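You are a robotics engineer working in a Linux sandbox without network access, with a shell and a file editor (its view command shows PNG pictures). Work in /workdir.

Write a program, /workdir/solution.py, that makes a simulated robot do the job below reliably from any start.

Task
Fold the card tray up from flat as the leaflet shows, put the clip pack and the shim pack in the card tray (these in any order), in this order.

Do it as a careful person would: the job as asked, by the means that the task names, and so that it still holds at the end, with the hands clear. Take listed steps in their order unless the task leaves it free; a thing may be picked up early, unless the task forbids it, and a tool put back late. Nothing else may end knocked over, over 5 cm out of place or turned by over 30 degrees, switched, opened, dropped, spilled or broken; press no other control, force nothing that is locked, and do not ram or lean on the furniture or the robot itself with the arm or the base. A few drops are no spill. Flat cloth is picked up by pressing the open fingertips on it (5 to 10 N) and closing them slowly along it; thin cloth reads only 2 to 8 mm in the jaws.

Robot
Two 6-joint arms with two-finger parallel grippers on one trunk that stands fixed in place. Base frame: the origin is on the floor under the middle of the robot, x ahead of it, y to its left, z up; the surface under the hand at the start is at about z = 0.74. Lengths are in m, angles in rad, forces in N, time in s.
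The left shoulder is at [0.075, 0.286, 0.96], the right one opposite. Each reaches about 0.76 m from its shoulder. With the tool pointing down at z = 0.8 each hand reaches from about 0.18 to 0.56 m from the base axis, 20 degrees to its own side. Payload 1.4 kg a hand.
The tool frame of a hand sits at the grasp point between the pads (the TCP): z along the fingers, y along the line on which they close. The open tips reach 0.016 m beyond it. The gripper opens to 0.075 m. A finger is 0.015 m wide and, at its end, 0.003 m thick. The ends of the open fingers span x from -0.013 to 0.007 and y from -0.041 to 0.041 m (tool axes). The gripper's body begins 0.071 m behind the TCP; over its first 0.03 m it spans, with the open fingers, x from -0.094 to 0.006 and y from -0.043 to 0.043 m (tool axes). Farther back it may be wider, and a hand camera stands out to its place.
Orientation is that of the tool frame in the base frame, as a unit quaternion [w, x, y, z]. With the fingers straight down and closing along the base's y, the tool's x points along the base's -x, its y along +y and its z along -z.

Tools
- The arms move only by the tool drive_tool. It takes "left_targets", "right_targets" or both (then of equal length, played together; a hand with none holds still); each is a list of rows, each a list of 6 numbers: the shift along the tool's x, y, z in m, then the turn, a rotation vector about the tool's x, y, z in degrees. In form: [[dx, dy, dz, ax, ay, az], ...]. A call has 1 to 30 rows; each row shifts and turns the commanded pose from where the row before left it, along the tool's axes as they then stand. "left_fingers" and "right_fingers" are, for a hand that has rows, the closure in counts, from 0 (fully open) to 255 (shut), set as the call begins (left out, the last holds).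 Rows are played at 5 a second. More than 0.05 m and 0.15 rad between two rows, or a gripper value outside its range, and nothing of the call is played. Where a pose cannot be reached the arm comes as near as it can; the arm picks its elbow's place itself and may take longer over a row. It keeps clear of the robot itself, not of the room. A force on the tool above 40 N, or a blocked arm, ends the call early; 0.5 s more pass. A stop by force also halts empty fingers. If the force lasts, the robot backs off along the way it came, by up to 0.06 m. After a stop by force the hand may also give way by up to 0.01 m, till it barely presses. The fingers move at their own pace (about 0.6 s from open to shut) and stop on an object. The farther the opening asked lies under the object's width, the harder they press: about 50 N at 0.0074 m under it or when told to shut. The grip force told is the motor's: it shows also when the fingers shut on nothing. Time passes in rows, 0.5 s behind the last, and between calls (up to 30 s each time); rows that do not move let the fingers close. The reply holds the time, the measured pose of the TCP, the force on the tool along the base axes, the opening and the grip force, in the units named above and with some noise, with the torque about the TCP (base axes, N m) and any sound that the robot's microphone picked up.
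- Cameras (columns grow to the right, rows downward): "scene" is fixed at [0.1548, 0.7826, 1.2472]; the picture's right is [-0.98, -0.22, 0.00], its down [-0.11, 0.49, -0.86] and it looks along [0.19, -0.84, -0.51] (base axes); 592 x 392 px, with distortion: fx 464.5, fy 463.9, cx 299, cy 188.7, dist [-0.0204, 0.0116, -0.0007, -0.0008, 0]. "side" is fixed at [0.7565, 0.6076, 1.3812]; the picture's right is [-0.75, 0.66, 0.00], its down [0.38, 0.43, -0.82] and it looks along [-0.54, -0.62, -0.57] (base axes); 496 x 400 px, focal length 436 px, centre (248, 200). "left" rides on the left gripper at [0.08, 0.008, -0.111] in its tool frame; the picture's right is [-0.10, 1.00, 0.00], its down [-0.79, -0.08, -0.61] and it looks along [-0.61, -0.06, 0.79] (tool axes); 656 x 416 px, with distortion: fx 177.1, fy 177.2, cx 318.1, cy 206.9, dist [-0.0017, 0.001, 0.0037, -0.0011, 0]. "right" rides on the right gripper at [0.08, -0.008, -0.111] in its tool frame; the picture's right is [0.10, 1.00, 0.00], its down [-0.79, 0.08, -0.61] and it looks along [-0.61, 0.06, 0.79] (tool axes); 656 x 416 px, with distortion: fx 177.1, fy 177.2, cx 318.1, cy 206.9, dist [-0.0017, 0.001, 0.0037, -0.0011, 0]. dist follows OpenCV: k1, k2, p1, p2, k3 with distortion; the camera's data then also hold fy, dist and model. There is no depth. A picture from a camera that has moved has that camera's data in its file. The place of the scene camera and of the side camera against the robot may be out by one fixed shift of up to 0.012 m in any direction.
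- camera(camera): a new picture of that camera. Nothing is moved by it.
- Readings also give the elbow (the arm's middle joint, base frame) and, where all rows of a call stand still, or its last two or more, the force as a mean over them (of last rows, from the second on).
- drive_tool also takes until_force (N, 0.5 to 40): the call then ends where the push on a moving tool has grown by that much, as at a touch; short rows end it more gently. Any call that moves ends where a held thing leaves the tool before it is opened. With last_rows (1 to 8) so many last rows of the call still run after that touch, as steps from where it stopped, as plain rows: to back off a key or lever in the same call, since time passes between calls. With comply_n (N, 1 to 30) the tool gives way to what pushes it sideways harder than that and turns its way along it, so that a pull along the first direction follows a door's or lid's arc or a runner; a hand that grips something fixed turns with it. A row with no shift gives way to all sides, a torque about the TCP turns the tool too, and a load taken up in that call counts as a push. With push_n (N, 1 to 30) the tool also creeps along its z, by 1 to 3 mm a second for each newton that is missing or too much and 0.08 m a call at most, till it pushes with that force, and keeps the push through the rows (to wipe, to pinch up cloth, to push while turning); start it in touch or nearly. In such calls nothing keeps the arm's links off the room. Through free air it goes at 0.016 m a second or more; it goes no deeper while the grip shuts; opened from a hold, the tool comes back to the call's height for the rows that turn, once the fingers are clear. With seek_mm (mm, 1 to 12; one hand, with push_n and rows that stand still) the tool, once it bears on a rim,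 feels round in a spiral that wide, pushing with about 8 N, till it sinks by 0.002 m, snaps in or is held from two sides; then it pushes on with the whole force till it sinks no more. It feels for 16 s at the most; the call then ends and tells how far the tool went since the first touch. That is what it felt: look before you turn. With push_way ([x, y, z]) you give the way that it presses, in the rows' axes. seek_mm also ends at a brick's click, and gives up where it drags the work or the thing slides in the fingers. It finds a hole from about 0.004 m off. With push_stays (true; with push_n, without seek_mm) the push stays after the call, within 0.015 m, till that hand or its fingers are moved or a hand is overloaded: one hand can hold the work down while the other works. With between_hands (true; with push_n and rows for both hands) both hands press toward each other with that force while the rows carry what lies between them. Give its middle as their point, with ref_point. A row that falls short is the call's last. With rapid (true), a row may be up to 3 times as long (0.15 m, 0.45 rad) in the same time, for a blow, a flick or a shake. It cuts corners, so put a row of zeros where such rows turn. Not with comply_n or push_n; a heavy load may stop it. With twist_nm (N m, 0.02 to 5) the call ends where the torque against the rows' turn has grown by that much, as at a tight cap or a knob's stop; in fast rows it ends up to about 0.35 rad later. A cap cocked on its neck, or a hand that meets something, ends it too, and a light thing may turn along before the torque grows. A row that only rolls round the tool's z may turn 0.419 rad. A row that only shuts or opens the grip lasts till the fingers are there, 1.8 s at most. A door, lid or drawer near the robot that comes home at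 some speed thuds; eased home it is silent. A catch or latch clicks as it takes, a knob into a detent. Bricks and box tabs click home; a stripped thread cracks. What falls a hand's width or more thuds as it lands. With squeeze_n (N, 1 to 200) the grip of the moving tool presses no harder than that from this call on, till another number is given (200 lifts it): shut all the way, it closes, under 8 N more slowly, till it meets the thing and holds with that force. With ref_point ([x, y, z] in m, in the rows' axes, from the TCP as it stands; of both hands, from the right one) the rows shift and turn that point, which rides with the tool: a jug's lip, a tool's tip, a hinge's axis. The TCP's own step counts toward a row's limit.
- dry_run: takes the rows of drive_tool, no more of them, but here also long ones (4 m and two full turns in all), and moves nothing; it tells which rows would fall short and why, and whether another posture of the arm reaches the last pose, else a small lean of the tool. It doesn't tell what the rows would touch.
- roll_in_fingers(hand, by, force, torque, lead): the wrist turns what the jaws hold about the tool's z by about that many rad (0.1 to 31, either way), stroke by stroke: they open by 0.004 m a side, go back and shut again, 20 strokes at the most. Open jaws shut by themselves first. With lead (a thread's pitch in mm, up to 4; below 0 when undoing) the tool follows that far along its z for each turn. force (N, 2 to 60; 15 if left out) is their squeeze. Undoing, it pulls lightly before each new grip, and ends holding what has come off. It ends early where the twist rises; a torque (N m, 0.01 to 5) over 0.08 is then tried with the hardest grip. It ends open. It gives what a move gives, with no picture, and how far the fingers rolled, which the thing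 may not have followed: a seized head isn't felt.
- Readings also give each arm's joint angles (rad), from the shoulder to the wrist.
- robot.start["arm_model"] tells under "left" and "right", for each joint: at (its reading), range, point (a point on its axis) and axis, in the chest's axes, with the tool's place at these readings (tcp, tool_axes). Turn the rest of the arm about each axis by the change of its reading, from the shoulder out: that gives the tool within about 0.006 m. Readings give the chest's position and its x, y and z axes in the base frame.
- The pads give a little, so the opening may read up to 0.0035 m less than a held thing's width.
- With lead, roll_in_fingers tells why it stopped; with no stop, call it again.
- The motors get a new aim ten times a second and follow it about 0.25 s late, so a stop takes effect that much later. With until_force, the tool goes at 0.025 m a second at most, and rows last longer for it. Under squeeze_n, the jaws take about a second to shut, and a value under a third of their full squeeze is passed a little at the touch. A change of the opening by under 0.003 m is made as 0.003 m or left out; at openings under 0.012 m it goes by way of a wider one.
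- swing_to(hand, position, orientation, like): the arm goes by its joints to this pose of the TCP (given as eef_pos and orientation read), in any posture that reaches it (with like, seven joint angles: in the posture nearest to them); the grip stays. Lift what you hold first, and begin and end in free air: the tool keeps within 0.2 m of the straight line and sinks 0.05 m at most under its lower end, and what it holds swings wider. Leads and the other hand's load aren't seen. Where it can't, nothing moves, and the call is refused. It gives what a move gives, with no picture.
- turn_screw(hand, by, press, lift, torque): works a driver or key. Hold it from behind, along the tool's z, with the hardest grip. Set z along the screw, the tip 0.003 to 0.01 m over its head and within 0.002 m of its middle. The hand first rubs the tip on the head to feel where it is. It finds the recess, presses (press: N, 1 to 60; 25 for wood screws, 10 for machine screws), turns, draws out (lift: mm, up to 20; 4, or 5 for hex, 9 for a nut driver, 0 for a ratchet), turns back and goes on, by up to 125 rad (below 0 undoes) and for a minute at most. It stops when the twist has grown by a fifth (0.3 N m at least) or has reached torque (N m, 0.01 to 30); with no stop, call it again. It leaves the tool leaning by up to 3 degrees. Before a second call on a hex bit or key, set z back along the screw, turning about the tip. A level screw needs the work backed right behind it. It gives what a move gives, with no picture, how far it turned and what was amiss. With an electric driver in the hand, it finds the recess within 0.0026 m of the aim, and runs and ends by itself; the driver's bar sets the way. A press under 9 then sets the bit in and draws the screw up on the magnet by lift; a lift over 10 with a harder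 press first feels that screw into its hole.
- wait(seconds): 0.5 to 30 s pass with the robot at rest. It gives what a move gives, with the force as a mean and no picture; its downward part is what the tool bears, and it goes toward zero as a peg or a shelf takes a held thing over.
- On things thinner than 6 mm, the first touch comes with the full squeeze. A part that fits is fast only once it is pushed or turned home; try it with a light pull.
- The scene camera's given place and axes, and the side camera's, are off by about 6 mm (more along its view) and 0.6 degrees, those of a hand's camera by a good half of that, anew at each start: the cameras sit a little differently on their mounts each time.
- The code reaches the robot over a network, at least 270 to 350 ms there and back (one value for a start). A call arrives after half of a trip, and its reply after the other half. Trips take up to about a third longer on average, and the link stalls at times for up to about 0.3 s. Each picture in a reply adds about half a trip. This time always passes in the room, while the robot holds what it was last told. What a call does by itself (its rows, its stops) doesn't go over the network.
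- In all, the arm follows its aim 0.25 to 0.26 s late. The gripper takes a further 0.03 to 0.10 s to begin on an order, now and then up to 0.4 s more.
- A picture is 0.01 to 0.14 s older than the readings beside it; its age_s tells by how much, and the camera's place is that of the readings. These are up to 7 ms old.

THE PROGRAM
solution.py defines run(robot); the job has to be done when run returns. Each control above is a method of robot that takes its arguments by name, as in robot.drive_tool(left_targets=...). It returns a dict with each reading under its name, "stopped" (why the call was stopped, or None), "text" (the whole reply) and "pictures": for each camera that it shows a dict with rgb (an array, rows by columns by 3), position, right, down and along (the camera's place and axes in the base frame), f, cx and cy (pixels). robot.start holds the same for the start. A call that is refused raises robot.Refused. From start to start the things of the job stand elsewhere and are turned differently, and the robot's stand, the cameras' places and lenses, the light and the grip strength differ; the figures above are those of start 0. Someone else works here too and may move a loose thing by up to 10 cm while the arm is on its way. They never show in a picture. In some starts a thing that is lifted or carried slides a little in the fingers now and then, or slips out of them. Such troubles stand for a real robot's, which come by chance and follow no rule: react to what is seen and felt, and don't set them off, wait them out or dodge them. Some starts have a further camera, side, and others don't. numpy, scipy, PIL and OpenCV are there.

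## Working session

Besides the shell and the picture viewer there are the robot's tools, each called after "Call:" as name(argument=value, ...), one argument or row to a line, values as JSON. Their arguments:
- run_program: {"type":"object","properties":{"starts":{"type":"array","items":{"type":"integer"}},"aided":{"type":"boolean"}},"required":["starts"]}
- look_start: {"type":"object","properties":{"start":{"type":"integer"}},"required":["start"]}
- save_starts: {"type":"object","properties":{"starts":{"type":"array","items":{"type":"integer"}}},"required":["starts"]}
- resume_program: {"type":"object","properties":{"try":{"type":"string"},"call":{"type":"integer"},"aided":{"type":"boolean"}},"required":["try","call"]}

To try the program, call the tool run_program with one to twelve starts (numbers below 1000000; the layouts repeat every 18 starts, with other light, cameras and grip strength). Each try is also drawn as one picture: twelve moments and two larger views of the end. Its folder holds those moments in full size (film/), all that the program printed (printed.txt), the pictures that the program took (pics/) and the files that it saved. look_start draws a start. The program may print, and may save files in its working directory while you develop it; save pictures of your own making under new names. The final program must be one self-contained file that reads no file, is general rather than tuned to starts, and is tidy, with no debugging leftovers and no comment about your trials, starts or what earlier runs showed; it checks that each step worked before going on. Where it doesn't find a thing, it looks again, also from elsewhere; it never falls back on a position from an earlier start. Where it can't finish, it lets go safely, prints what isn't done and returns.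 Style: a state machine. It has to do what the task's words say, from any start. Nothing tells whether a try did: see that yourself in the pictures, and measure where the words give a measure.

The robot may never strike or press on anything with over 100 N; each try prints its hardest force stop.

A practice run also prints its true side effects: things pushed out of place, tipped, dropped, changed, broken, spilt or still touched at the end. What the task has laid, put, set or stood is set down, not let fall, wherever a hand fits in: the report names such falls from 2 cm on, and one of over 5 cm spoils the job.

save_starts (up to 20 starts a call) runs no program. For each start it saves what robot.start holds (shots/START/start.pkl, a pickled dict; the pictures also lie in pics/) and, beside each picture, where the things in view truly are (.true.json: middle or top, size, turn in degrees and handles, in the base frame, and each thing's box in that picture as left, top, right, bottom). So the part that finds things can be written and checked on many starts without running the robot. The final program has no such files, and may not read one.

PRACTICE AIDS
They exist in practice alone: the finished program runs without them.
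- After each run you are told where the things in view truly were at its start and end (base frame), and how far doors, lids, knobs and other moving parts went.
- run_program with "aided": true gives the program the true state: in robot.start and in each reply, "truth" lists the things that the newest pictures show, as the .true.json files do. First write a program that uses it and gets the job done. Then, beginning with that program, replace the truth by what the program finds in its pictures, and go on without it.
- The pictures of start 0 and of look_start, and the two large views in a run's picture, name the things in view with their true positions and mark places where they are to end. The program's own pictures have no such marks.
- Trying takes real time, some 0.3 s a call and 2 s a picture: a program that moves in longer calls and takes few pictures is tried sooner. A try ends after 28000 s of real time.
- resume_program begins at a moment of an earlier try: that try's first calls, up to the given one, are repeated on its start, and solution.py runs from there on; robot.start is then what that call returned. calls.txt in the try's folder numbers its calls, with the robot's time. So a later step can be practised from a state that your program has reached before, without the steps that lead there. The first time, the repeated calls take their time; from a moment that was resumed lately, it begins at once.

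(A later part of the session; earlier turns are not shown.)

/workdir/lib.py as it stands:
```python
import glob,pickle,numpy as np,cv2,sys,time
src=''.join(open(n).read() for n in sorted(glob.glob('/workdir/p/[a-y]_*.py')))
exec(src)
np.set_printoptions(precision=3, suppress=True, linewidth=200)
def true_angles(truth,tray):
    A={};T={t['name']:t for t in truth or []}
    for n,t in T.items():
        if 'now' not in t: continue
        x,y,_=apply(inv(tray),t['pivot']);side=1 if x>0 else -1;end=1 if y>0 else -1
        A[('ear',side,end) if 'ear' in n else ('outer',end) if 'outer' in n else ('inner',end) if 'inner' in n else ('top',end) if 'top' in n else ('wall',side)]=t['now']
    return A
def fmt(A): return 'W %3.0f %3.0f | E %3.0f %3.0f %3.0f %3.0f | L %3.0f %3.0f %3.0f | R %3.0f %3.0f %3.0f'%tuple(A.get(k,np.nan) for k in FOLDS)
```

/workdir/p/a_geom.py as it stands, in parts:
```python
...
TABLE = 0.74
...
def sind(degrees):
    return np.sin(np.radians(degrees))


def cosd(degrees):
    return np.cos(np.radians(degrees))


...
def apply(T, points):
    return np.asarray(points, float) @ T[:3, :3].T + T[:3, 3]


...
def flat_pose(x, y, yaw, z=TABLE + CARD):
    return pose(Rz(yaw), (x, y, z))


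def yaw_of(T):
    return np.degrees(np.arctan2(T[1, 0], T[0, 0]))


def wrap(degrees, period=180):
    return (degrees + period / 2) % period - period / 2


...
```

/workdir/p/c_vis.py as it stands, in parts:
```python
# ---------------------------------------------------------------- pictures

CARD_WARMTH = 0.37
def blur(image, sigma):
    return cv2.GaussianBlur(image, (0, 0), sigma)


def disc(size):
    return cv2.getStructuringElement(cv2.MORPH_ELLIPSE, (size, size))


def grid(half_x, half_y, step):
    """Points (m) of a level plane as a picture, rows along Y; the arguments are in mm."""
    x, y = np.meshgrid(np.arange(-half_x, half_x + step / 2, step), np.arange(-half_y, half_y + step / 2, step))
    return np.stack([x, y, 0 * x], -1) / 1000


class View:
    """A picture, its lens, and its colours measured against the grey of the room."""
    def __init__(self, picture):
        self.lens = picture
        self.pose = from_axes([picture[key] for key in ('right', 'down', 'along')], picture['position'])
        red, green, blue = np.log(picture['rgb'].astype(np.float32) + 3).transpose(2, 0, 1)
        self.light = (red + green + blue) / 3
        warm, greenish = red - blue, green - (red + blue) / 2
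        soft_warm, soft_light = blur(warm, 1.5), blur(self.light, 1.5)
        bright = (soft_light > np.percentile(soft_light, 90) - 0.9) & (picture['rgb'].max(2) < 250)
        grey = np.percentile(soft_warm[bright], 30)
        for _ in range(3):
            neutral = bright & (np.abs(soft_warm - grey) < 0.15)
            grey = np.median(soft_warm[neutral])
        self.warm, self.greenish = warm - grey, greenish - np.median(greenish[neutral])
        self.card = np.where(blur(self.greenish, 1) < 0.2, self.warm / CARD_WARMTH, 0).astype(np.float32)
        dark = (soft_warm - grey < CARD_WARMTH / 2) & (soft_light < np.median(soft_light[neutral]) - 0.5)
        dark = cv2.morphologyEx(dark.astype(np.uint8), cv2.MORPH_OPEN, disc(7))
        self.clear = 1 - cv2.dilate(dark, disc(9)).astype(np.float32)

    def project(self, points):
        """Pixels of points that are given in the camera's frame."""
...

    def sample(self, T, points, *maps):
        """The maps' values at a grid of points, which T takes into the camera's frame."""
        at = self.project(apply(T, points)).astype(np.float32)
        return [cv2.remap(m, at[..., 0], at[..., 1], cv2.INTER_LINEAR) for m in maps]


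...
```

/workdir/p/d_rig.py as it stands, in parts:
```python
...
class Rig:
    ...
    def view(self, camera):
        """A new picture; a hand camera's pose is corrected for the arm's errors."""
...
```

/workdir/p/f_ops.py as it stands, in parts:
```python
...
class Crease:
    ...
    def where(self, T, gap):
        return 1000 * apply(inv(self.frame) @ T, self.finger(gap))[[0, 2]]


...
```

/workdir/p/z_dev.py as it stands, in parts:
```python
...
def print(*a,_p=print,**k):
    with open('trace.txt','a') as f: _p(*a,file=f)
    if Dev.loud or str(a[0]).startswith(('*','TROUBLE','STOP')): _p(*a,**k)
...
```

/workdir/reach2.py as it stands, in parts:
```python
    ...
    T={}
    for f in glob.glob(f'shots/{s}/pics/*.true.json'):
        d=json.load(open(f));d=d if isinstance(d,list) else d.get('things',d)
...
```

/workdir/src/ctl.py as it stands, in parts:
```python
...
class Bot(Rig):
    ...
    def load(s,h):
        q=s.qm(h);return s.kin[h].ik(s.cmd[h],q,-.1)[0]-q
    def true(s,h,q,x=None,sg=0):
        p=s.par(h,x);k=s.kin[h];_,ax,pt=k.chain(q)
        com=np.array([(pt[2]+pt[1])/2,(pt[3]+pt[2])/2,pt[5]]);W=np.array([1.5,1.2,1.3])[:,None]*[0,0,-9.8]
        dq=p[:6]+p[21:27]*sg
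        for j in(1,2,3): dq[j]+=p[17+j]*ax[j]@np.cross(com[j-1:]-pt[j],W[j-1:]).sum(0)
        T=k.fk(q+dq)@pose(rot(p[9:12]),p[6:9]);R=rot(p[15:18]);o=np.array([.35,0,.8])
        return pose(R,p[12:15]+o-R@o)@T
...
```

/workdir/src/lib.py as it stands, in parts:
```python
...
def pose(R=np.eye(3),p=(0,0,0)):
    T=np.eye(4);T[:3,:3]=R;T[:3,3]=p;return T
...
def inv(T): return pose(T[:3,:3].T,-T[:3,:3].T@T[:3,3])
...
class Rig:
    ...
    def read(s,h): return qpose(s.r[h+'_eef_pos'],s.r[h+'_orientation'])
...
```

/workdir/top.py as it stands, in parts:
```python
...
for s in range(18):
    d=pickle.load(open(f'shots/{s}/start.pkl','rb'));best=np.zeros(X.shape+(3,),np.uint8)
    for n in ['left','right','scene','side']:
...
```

```bash
cd /workdir && python3 - <<'E'
s=open('p/c_vis.py').read()
s=s.replace("""        self.warm, self.greenish = warm - grey, greenish - np.median(greenish[neutral])
""","""        glare = np.clip((blur(picture['rgb'].max(2).astype(np.float32), 1) - 243) / 10, 0, 1)
        self.warm = (warm - grey * (1 - glare)) * (1 + 0.4 * glare)
        self.greenish = greenish - np.median(greenish[neutral])
""")
s=s.replace("""    def sample(self, T, points, *maps):""","""    def on_plane(self, pixel, height):
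        \"\"\"Roughly where a pixel's ray meets a level plane, or None if it does not.\"\"\"
        lens = self.lens
        ray = self.pose[:3, :3] @ np.r_[(pixel - (lens['cx'], lens['cy'])) / lens['f'], 1]
        return self.pose[:3, 3] + ray * (height - self.pose[2, 3]) / ray[2] if ray[2] < -0.1 else None

    def sample(self, T, points, *maps):""")
open('p/c_vis.py','w').write(s)
E
cat > p/e_packs.py <<'E'
# ---------------------------------------------------------------- keeping track of the packs

COMPASS = np.array([(cosd(a), sind(a)) for a in range(0, 360, 12)]).T
UNIT_BOX = np.array(list(itertools.product((-0.5, 0.5), (-0.5, 0.5), (0, 1))))


class Pack:
    """A small carton. Its frame lies under its middle, with X along it; the jaws take it across."""

    def __init__(self, name, size, warmth):
        self.name, self.warmth = name, warmth
        self.shapes = [np.array(size), np.array(size)[[0, 2, 1]]]
        self.size, self.pose = self.shapes[0], None
        self.stowed = False

    def corners(self):
        return apply(self.pose, UNIT_BOX * self.size / 1000)

    def blobs(self, view):
        """Outlines of the largest patches that have this pack's colour."""
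        warm, greenish = blur(view.warm, 0.8), blur(view.greenish, 0.8)
        mask = (greenish > 0.2) & (warm > self.warmth[0]) & (warm < self.warmth[1])
        mask = cv2.morphologyEx(mask.astype(np.uint8), cv2.MORPH_OPEN, np.ones((3, 3)))
        _, labels, stats, _ = cv2.connectedComponentsWithStats(cv2.dilate(mask, disc(9)))
        found = [np.argwhere((labels == label) & (mask > 0))[:, ::-1] for label in 1 + np.argsort(-stats[1:, 4])[:3]]
        return [cv2.convexHull(np.ascontiguousarray(pixels, np.int32))[:, 0] for pixels in found if len(pixels) > 40]

    def fit(self, view, outline):
        """The box that best has this outline, as (misfit, pose, size); covered parts may stick out of it."""
        centre = view.on_plane(outline.mean(0), TABLE + 0.012)
        if centre is None or not (-0.1 < centre[0] < 0.9 and abs(centre[1]) < 0.85):
            return np.inf, None, None
        reach = outline @ COMPASS
        beyond = (outline[reach.argmax(0)] + 3 * COMPASS.T).astype(np.float32)[None]
        bare = cv2.remap(((view.clear > 0) & (view.card < 0.5)).astype(np.float32), beyond, None, cv2.INTER_NEAREST)[0]
        scale = 0.5 + 0.012 * np.sqrt(cv2.contourArea(outline))
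        eye = inv(view.pose)

        def misfit(p, size):
            box = apply(eye @ flat_pose(p[0], p[1], p[2], p[3]), UNIT_BOX * size / 1000)
            over = ((view.project(box) @ COMPASS).max(0) - reach.max(0) - 0.3) / scale
            return np.r_[np.where(over > 0, 0.1 + 0.9 * bare, 1) * over, (p[3] - TABLE) / 0.004]

        best = np.inf, None, None
        for size, handicap in zip(self.shapes, (0, 6)):
            for yaw in (0, 45, 90, 135):
                found = least_squares(misfit, [*centre[:2], yaw, TABLE], x_scale=[0.01, 0.01, 10, 0.01], args=(size,),
                                      loss='soft_l1', max_nfev=25)
                if found.cost + handicap + 10 * (1 - bare.mean()) < best[0]:
                    best = found.cost + handicap + 10 * (1 - bare.mean()), flat_pose(*found.x), size
        return best

    def find(self, views):
        """Take the pack's pose from the picture that shows it best; False if none does."""
        fits = [self.fit(view, outline) for view in views for outline in self.blobs(view)]
        self.misfit, found, size = min(fits, key=lambda fit: fit[0], default=(np.inf, None, None))
        if self.misfit < 40:
            self.pose, self.size = found, size
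        return self.misfit < 40


def the_packs():
    return [Pack('clip pack', (85, 52, 26), (-0.5, 0.35)), Pack('shim pack', (75, 55, 22), (0.55, 9))]


E
cat > tp1.py <<'E'
from lib import *
import json
t0=time.time()
for s in range(36):
    st=pickle.load(open(f'shots/{s}/start.pkl','rb'));T={}
    for f in glob.glob(f'shots/{s}/pics/*.true.json'):
        d=json.load(open(f));d=d if isinstance(d,list) else d.get('things',d)
        for t in d: T[t['name']]=t
    V={n:View(p) for n,p in st['pictures'].items()};o=[]
    for p in the_packs():
        t=T[p.name];o.append('|')
        for n,v in V.items():
            if p.find([v]): o.append('%s:%.0f(%.0f %.0f%s)'%(n[:2],p.misfit,1000*np.linalg.norm(p.pose[:2,3]-t['centre'][:2]),wrap(yaw_of(p.pose)-t['yaw']-90),'S' if p.size[2]>30 else ''))
            elif p.misfit<1e9: o.append('%s:x%.0f'%(n[:2],p.misfit))
    print(s,*o)
print(time.time()-t0)
E
python3 tp1.py
```

```text
0 | sc:6(10 1) ri:12(110 79) le:7(20 -3) si:5(13 1) | sc:15(64 0) ri:x43 le:4(46 -4) si:x117
1 | sc:16(71 -49) ri:21(118 -4) le:18(21 -9) si:4(10 0) | ri:x49 le:20(79 -9) si:x45
2 | sc:5(36 0) ri:16(42 1) le:x74 si:7(11 -1) | sc:28(136 -3) ri:x55 le:30(113 4) si:32(61 1)
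3 | sc:4(28 -2) le:8(27 -3) si:6(6 -0) | sc:x54 ri:39(27 3) le:27(74 2) si:32(61 -4)
4 | sc:5(11 0) ri:27(44 -4) le:8(5 3) si:x53 | sc:19(147 -3) ri:3(17 1) si:8(23 -2)
5 | le:4(54 -5) si:19(6 -52) | sc:x115 ri:11(25 -0) le:x62 si:x105
6 | sc:5(13 -1) ri:31(82 2) le:6(14 -2) si:x135 | sc:13(97 -3) ri:x66 le:19(59 1) si:11(4 -3)
7 | sc:31(39 -6) ri:7(46 -5) le:18(33 -38) si:7(6 -0) | sc:25(173 -17) ri:x42 le:15(77 -0) si:x172
8 | sc:8(16 3) ri:6(34 -4) le:37(8 73) si:9(7 -0) | sc:8(87 1) ri:30(17 3) le:x58 si:39(58 -4)
9 | sc:7(43 -0) ri:17(42 -5) le:x44 si:7(17 0) | sc:10(75 -1) ri:4(26 -4) le:32(114 -16) si:7(17 1)
10 | sc:7(28 1) ri:9(44 -0) le:8(14 5) si:14(13 30) | sc:24(22 84) ri:10(6 -3) le:18(48 3) si:x62
11 | sc:6(6 -1) ri:19(76 -3) le:6(7 1) si:x53 | sc:6(86 3) ri:x43 le:6(44 1) si:x44
12 | sc:6(24 0) ri:18(65 1) le:x46 si:x239 | sc:15(68 -1) le:20(97 5) si:31(6 3)
13 | sc:29(24 1) ri:13(67 -0) si:x60 | sc:25(144 -0) ri:x42 le:13(88 -0) si:11(5 -0)
14 | sc:4(11 -1) ri:17(68 63) le:7(21 5) si:6(9 -1) | sc:16(71 -3) ri:32(34 86) le:19(54 1) si:33(45 -6)
15 | sc:6(14 1) ri:12(39 -2) le:29(87 -78) si:x49 | sc:9(45 2) le:13(56 81) si:16(36 2)
16 | sc:7(9 0) ri:6(47 3) le:5(26 -4) si:x53 | ri:28(21 -7) le:x64 si:25(32 0)
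17 | sc:16(30 1) ri:15(17 -2) le:x50 si:6(10 -1) | sc:7(142 3) ri:x59 le:39(78 1) si:9(28 0)
18 | sc:7(34 -0) ri:7(17 2) le:9(27 -2) si:24(8 -2) | sc:x43 ri:3(12 -1) le:4(45 -5) si:15(14 -7)
19 | sc:4(24 1) ri:38(182 -2) le:29(19 -44) si:4(18 -0) | sc:11(85 -1) ri:x52 le:20(120 -7) si:x50
20 | sc:7(8 -1) ri:x58 le:x56 si:x118 | sc:20(106 0) ri:x40 le:26(84 -1) si:38(39 -2)
21 | sc:7(4 -0) le:9(26 -4) si:6(9 -0) | sc:9(66 -0) ri:x45 le:28(78 2) si:x46
22 | sc:6(12 0) ri:28(37 0) si:4(3 -0) | sc:4(65 -0) ri:1(19 2) le:12(31 -1) si:12(23 0)
23 | le:6(48 -5) si:13(15 -56) | sc:x113 ri:x49 le:x68 si:x67
24 | sc:8(22 1) ri:34(84 2) le:6(23 -4) si:12(39 3) | sc:36(23 -42) ri:x74 le:18(64 -2) si:x71
25 | sc:19(17 -2) ri:7(53 -6) le:19(39 -38) si:6(2 -1) | sc:16(88 -1) le:9(53 -2) si:12(19 1)
26 | sc:10(20 -2) ri:6(30 -3) le:21(23 2) si:23(20 2) | sc:7(87 -1) ri:32(21 7) le:21(55 -1) si:20(18 -9)
27 | sc:6(14 -0) ri:14(53 -2) le:9(16 4) si:6(20 0) | sc:11(157 -6) ri:3(28 -4) si:24(46 -4)
28 | sc:5(15 1) ri:8(40 1) le:7(15 3) si:3(17 0) | sc:7(102 -0) ri:7(6 -3) le:18(43 2) si:29(84 -0)
29 | sc:6(17 -0) ri:20(77 -2S) le:5(6 2) si:21(11 20) | sc:6(86 5) ri:24(7 -7) le:4(32 -1) si:8(8 -0)
30 | sc:6(9 0) ri:19(10 -1) le:13(29 -1) si:11(7 -0) | sc:14(88 -3) ri:x106 le:x68 si:x54
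31 | sc:7(23 1) ri:12(77 -1) si:7(5 0) | sc:x48 le:13(96 1) si:x50
32 | sc:5(41 0) ri:14(54 38) le:7(11 4) si:17(2 9) | sc:29(252 6) ri:x59 le:26(89 -2) si:x62
33 | sc:6(19 0) ri:10(17 -2) le:13(36 -3) si:17(11 -36) | sc:6(66 1) le:5(70 -9) si:20(84 2)
34 | sc:3(26 -1) ri:9(57 5) le:4(27 -3) si:4(9 1) | ri:15(15 86) le:x69
35 | sc:6(19 0) le:3(7 1) si:22(9 -32S) | sc:1(65 1) ri:31(20 -10) le:37(43 1) si:x59
34.533881187438965
```

```bash
cd /workdir && cat > tp2.py <<'E'
from lib import *
import json
rows=[]
for s in (1,4,7,13,20,32):
    st=pickle.load(open(f'shots/{s}/start.pkl','rb'));r=[]
    for p in the_packs():
      for n in('scene','right','left','side'):
        im=np.zeros((200,240,3),np.uint8)
        if n in st['pictures']:
            v=View(st['pictures'][n]);B=p.blobs(v)
            if B:
                c=B[0].mean(0);k=200/max(40,1.3*np.ptp(B[0],axis=0).max());M=np.array([[k,0,120-k*c[0]],[0,k,100-k*c[1]]])
                im=cv2.warpAffine(st['pictures'][n]['rgb'][...,::-1].copy(),M,(240,200),flags=cv2.INTER_CUBIC)
                cv2.polylines(im,[(B[0]*k+M[:,2]).astype(np.int32)],True,(0,0,255),1)
        r.append(im)
    rows.append(np.hstack(r))
cv2.imwrite('v/a.png',np.vstack(rows))
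E
python3 tp2.py
```

```text
(no output)
```

View /workdir/v/a.png

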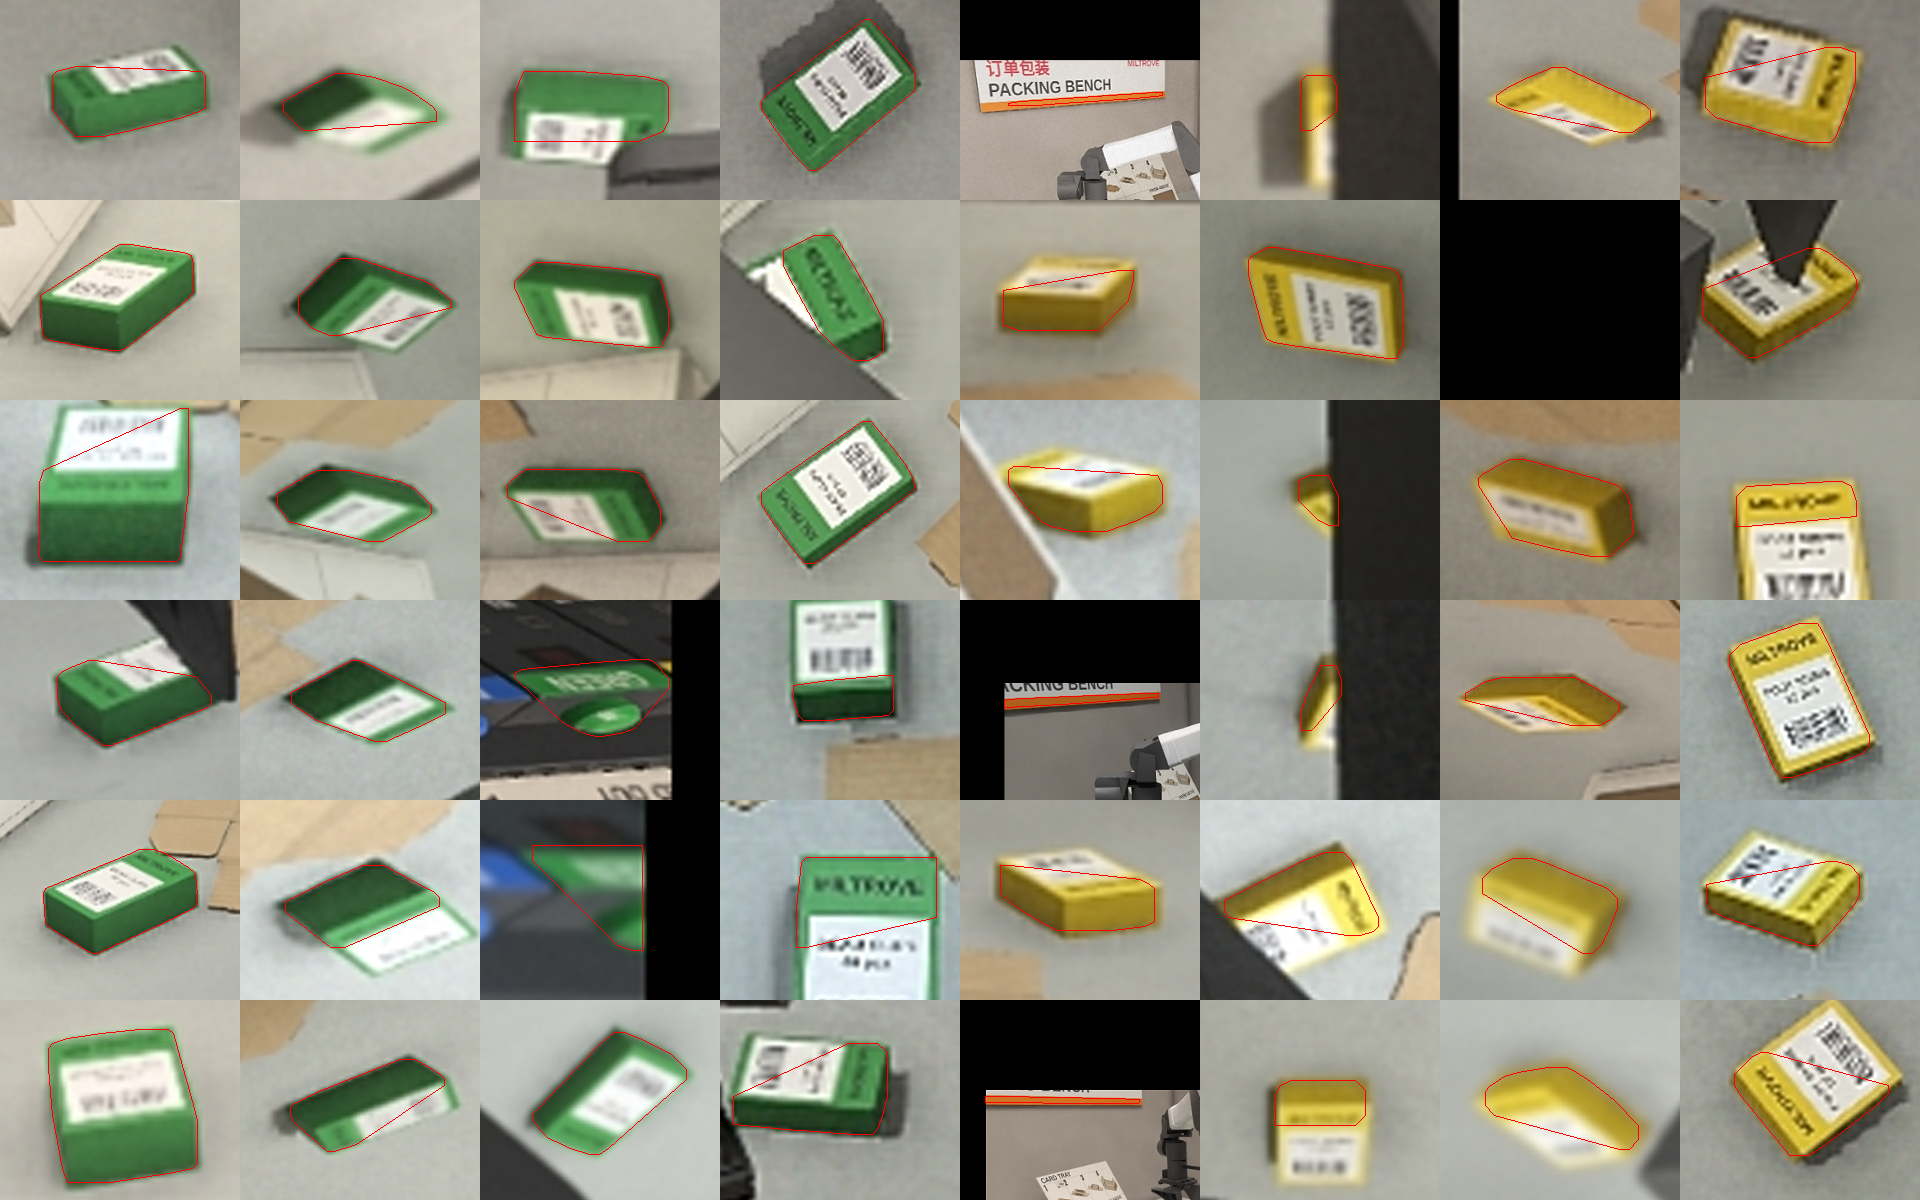

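```bash
cd /workdir && python3 - <<'E'
s=open('p/e_packs.py').read()
a=s.index("        warm, greenish = blur(view.warm, 0.8)");b=s.index("    def fit(")
s=s[:a]+'''        warm, greenish = blur(view.warm, 0.7), blur(view.greenish, 0.7)
        sure = (greenish > 0.25) & (warm > self.warmth[0]) & (warm < self.warmth[1])
        sure = cv2.morphologyEx(sure.astype(np.uint8), cv2.MORPH_OPEN, np.ones((3, 3))) > 0
        light = np.exp(blur(view.light, 0.7))
        tint = greenish * light
        tinted = (tint > 0.45 * cv2.dilate(tint, disc(5))) & (tint > 0.085 * np.maximum(light, view.white))
        count, labels = cv2.connectedComponents(cv2.dilate((tinted | sure).astype(np.uint8), disc(3)))
        votes = np.bincount(labels[sure], minlength=count)
        found = [np.argwhere((labels == label) & tinted)[:, ::-1] for label in np.argsort(-votes)[:3] if votes[label] > 25]
        return [cv2.convexHull(np.ascontiguousarray(pixels, np.int32))[:, 0] for pixels in found if len(pixels) > 40]

'''+s[b:]
open('p/e_packs.py','w').write(s)
s=open('p/c_vis.py').read()
s=s.replace("""        dark = (soft_warm - grey < CARD_WARMTH / 2) & (soft_light < np.median(soft_light[neutral]) - 0.5)""","""        self.white = np.exp(np.median(soft_light[neutral]))
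        dark = (soft_warm - grey < CARD_WARMTH / 2) & (np.exp(soft_light) < 0.6 * self.white)""")
open('p/c_vis.py','w').write(s)
E
python3 tp2.py; python3 tp1.py | head -19
```

```text
0 | sc:5(9 0) ri:21(17 -1) le:7(20 -2) si:3(11 1) | sc:7(16 2) ri:6(17 1) le:4(41 -4) si:7(32 0)
1 | sc:10(34 2) ri:12(106 -4) le:20(4 -1) si:3(9 1) | ri:23(24 -6) le:8(43 -5) si:6(24 0)
2 | sc:2(8 0) ri:11(14 -1) le:x41 si:6(11 -1) | sc:8(32 -1) ri:18(11 -3) le:12(33 0) si:3(27 -1)
3 | sc:1(18 -2) le:6(19 -1) si:7(5 1) | sc:x52 ri:4(19 3) le:20(54 1) si:3(27 1)
4 | sc:4(9 -0) ri:8(32 1) le:6(6 -1) si:x108 | sc:3(24 1) ri:2(15 0) si:9(23 -1)
5 | le:2(55 -5) si:8(12 -0) | sc:7(12 2) ri:9(21 1) le:32(31 -16) si:8(18 1)
6 | sc:6(8 -0) ri:8(28 -0) le:6(14 -2) si:23(8 -0) | sc:10(60 -0) ri:x44 le:38(140 87) si:10(6 -1)
7 | sc:6(14 -1) ri:5(41 -4) le:8(12 -1) si:2(4 1) | sc:11(77 -16) ri:37(13 83) le:8(41 -2) si:9(15 0)
8 | sc:7(10 3) ri:5(33 -1) le:32(9 73) si:9(6 0) | sc:4(52 -1) ri:7(0 -3) le:x56 si:4(23 -1)
9 | sc:8(29 -0) ri:6(44 -2) le:33(11 -5) si:6(18 0) | sc:2(56 -1) ri:2(19 -4) le:30(78 -7) si:7(16 2)
10 | sc:3(5 1) ri:11(33 -1) le:7(12 3) si:9(3 12) | sc:15(27 -15) ri:6(7 -3) le:5(42 2) si:12(13 1)
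11 | sc:5(3 -0) ri:19(57 -6) le:5(7 2) si:5(10 1) | sc:4(61 2) ri:11(19 -9) le:5(36 -1) si:9(12 5)
12 | sc:4(20 1) ri:12(32 1) le:x46 si:3(2 1) | sc:3(51 -1) le:7(49 -2) si:7(7 2)
13 | sc:25(21 0) ri:14(51 2) si:6(5 -1) | sc:11(35 3) ri:36(14 -86) le:8(50 3) si:5(3 -0)
14 | sc:4(4 -1) ri:16(63 42) le:8(20 4) si:4(8 -0) | sc:6(57 -1) ri:28(33 -4) le:17(51 -1) si:6(30 1)
15 | sc:6(14 2) ri:10(32 -2) le:32(66 -88) si:29(7 5) | sc:4(34 4) le:16(57 83) si:10(22 1)
16 | sc:7(8 0) ri:5(47 1) le:3(23 -4) si:6(4 -0) | ri:10(11 -5) le:22(28 -5) si:3(9 -1)
17 | sc:6(13 -0) ri:8(21 5) le:2(10 -1) si:3(8 -0) | sc:2(62 3) ri:27(48 -87) le:10(34 2) si:4(19 -0)
18 | sc:2(25 0) ri:7(18 2) le:8(27 -3) si:2(7 0) | sc:3(74 1) ri:3(11 -1) le:5(43 -6) si:30(14 -0)
```

View /workdir/v/a.png

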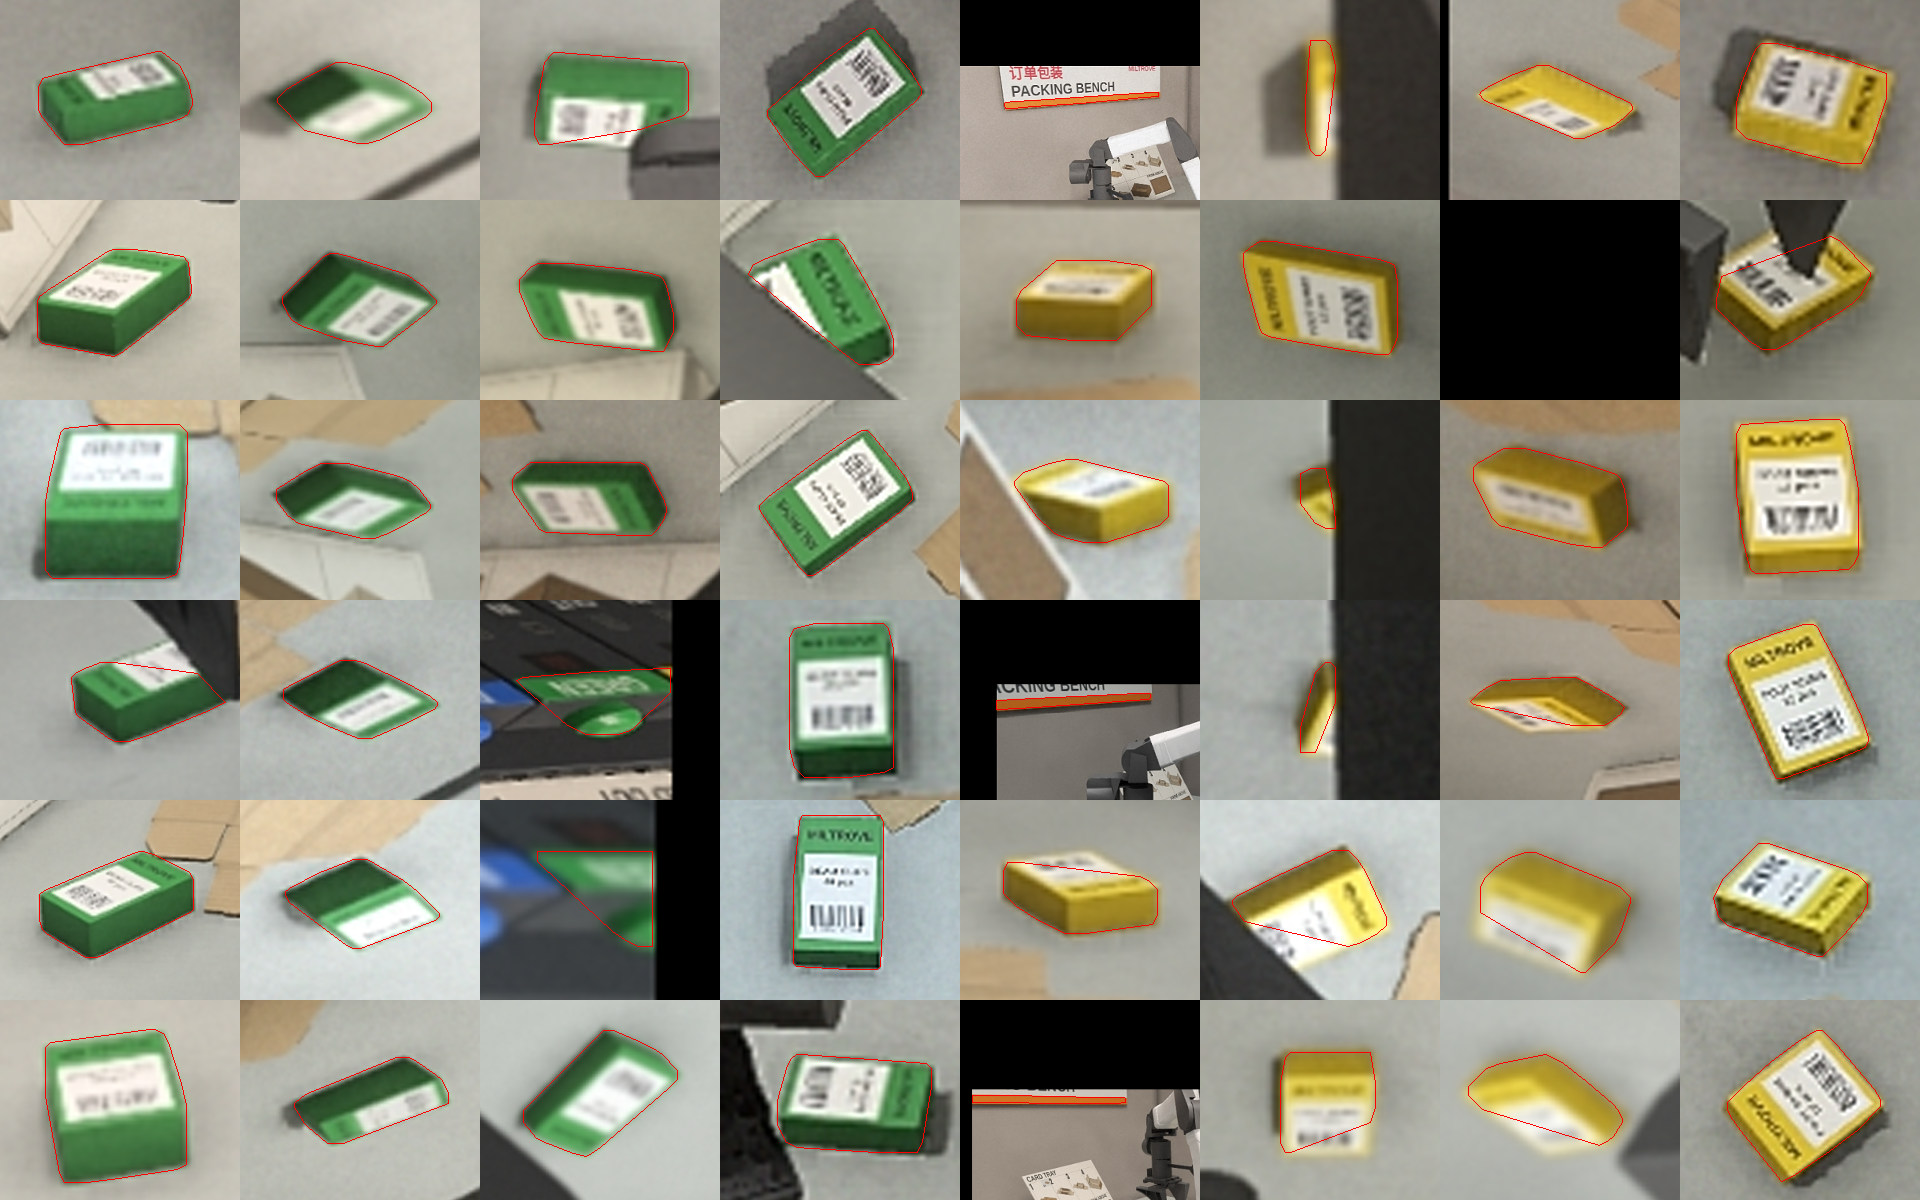

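```bash
cd /workdir && python3 - <<'E'
from lib import *
rows=[]
for s in (13,2,3,5,11,4):
    st=pickle.load(open(f'shots/{s}/start.pkl','rb'));r=[]
    for n in('scene','side'):
        v=View(st['pictures'][n]);P=grid(450,800,3).transpose(1,0,2)[::-1,::-1].copy()
        im,=v.sample(inv(v.pose)@flat_pose(.4,0,0,TABLE),P,st['pictures'][n]['rgb'][...,::-1].copy())
        for y in(-.6,-.3,0,.3,.6):
            for x in(.2,.4,.6): cv2.circle(im,(int((.8-y)/.003),int((.85-x)/.003)),2,(0,0,255),-1)
        cv2.putText(im,str(s),(3,15),0,.6,(0,255,255),2);rows.append(im[:,20:-20])
cv2.imwrite('v/a.png',np.vstack([np.hstack(rows[i:i+4]) for i in(0,4,8)]))
E
```

```text
(no output)
```

View /workdir/v/a.png

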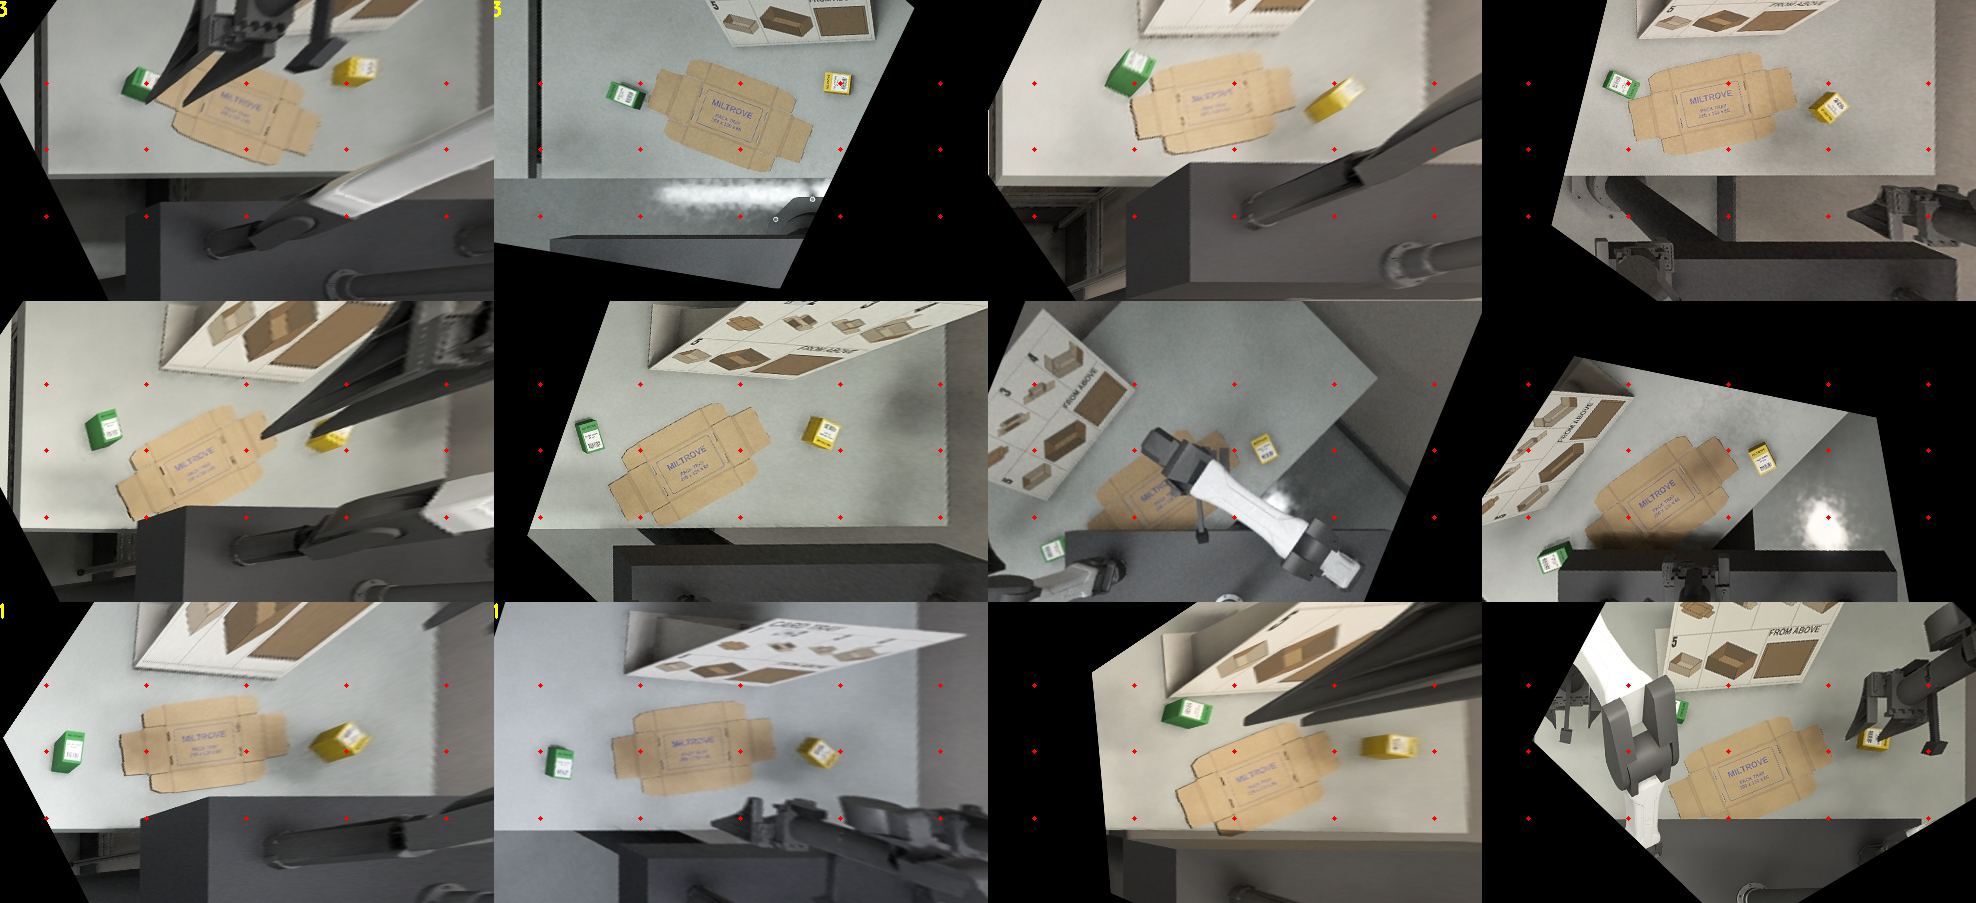

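```bash
cd /workdir && python3 - <<'E'
from lib import *
rows=[]
for s,n in ((5,'scene'),(5,'side'),(11,'side'),(2,'scene')):
    st=pickle.load(open(f'shots/{s}/start.pkl','rb'));v=View(st['pictures'][n]);im=np.zeros((420,600,3),np.uint8);a=st['pictures'][n]['rgb'][:420,:600,::-1];im[:a.shape[0],:a.shape[1]]=a
    im=cv2.resize(im,None,fx=1.5,fy=1.5,interpolation=cv2.INTER_CUBIC)
    for z in(.9,.82):
        c=np.array([(.15,.36,z),(.15,-.36,z),(-.05,-.36,z),(-.05,.36,z)]);cv2.polylines(im,[(1.5*v.project(apply(inv(v.pose),c))).astype(np.int32)],True,(0,0,255),1)
    rows.append(im)
cv2.imwrite('v/a.png',np.vstack([np.hstack(rows[i:i+2]) for i in(0,2)]))
E
```

```text
(no output)
```

View /workdir/v/a.png

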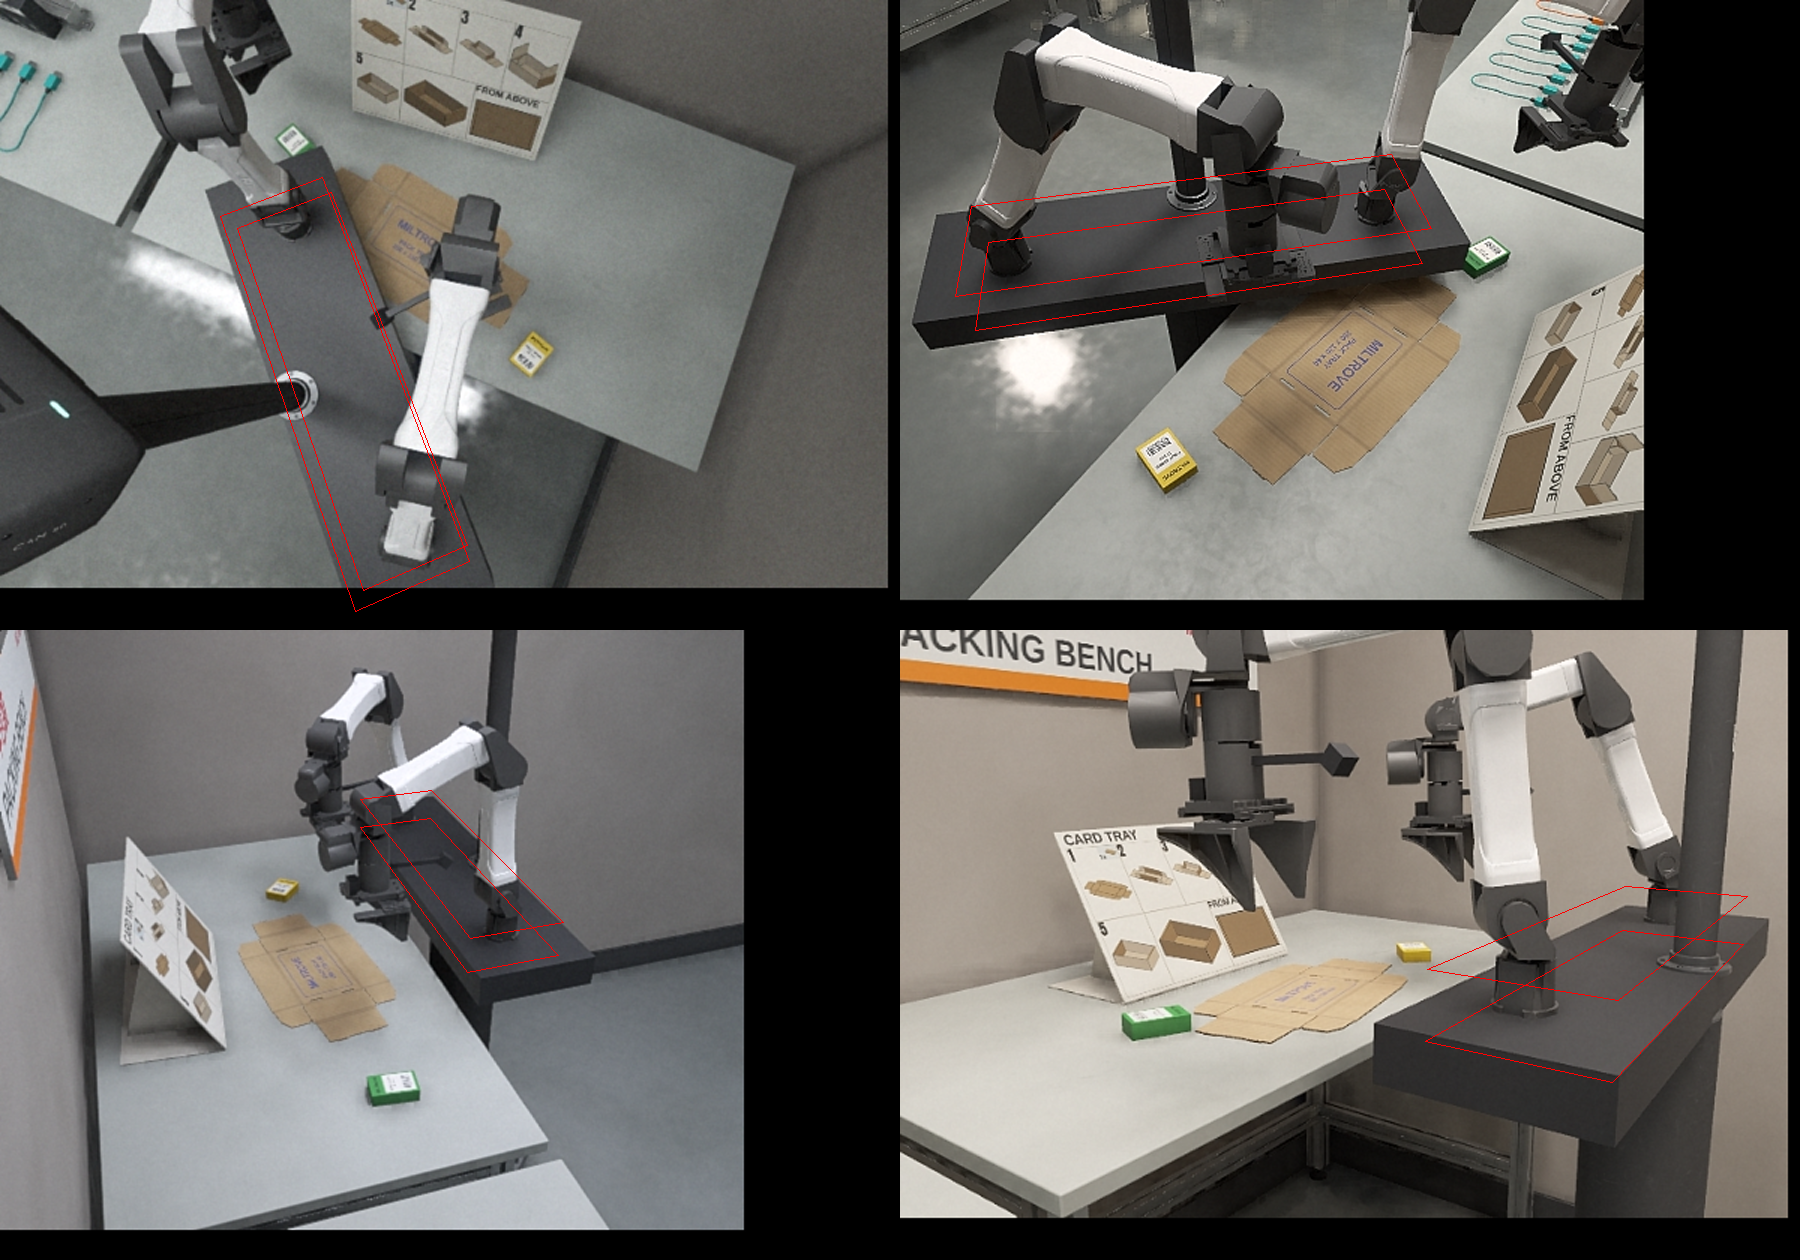

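```bash
cd /workdir && python3 - <<'E'
from lib import *
V={k:View(pickle.load(open(f'shots/{k[0]}/start.pkl','rb'))['pictures'][k[1]]) for k in ((5,'scene'),(5,'side'),(11,'side'),(2,'scene'))}
O={(5,'scene'):(0,0),(5,'side'):(900,0),(11,'side'):(0,630),(2,'scene'):(900,630)}
for name,obs in (('tfl',{(5,'side'):(1469,241),(5,'scene'):(319,146),(11,'side'):(480,981),(2,'scene'):(1376,1024)}),('bfl',{(5,'side'):(1466,270),(11,'side'):(479,1004),(2,'scene'):(1374,1083)}),('tbl',{(11,'side'):(594,954),(2,'scene'):(1616,1083),(5,'scene'):(205,190)})):
    f=lambda p:np.concatenate([V[k].project(apply(inv(V[k].pose),p))-(np.array(o)-O[k])/1.5 for k,o in obs.items()])
    r=least_squares(f,[.15,.4,.87]);print(name,r.x,np.abs(r.fun).max())
E
cat src/hull.py
```

```text
tfl [0.161 0.439 0.859] 3.8577685708141303
bfl [0.162 0.441 0.798] 1.4280622181321405
tbl [-0.076  0.442  0.856] 4.162177876721302
def hull(w,n=5):
    t=np.linspace(0,1,n);P=[]
    def box(a,b):
        for s in t:
            (x0,x1,y0,y1,z)=np.array(a)+(np.array(b)-a)*s
            P.extend((x,y,z) for x in np.linspace(x0,x1,5) for y in np.linspace(y0,y1,3))
    for s in(1,-1):
        box((3,7,s*w/2,s*(w/2+3),16),(-90,7,s*w/2,s*(w/2+20),-55));box((-98,7,s*w/2,s*(w/2+30),-58),(-98,7,s*w/2,s*(w/2+30),-72))
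    box((-94,6,-43,43,-71),(-94,6,-43,43,-101));box((-75,30,-45,45,-101),(-50,30,-35,35,-170));box((55,98,-22,22,-98),(55,105,-22,22,-150))
    return np.array(P)/1000
```

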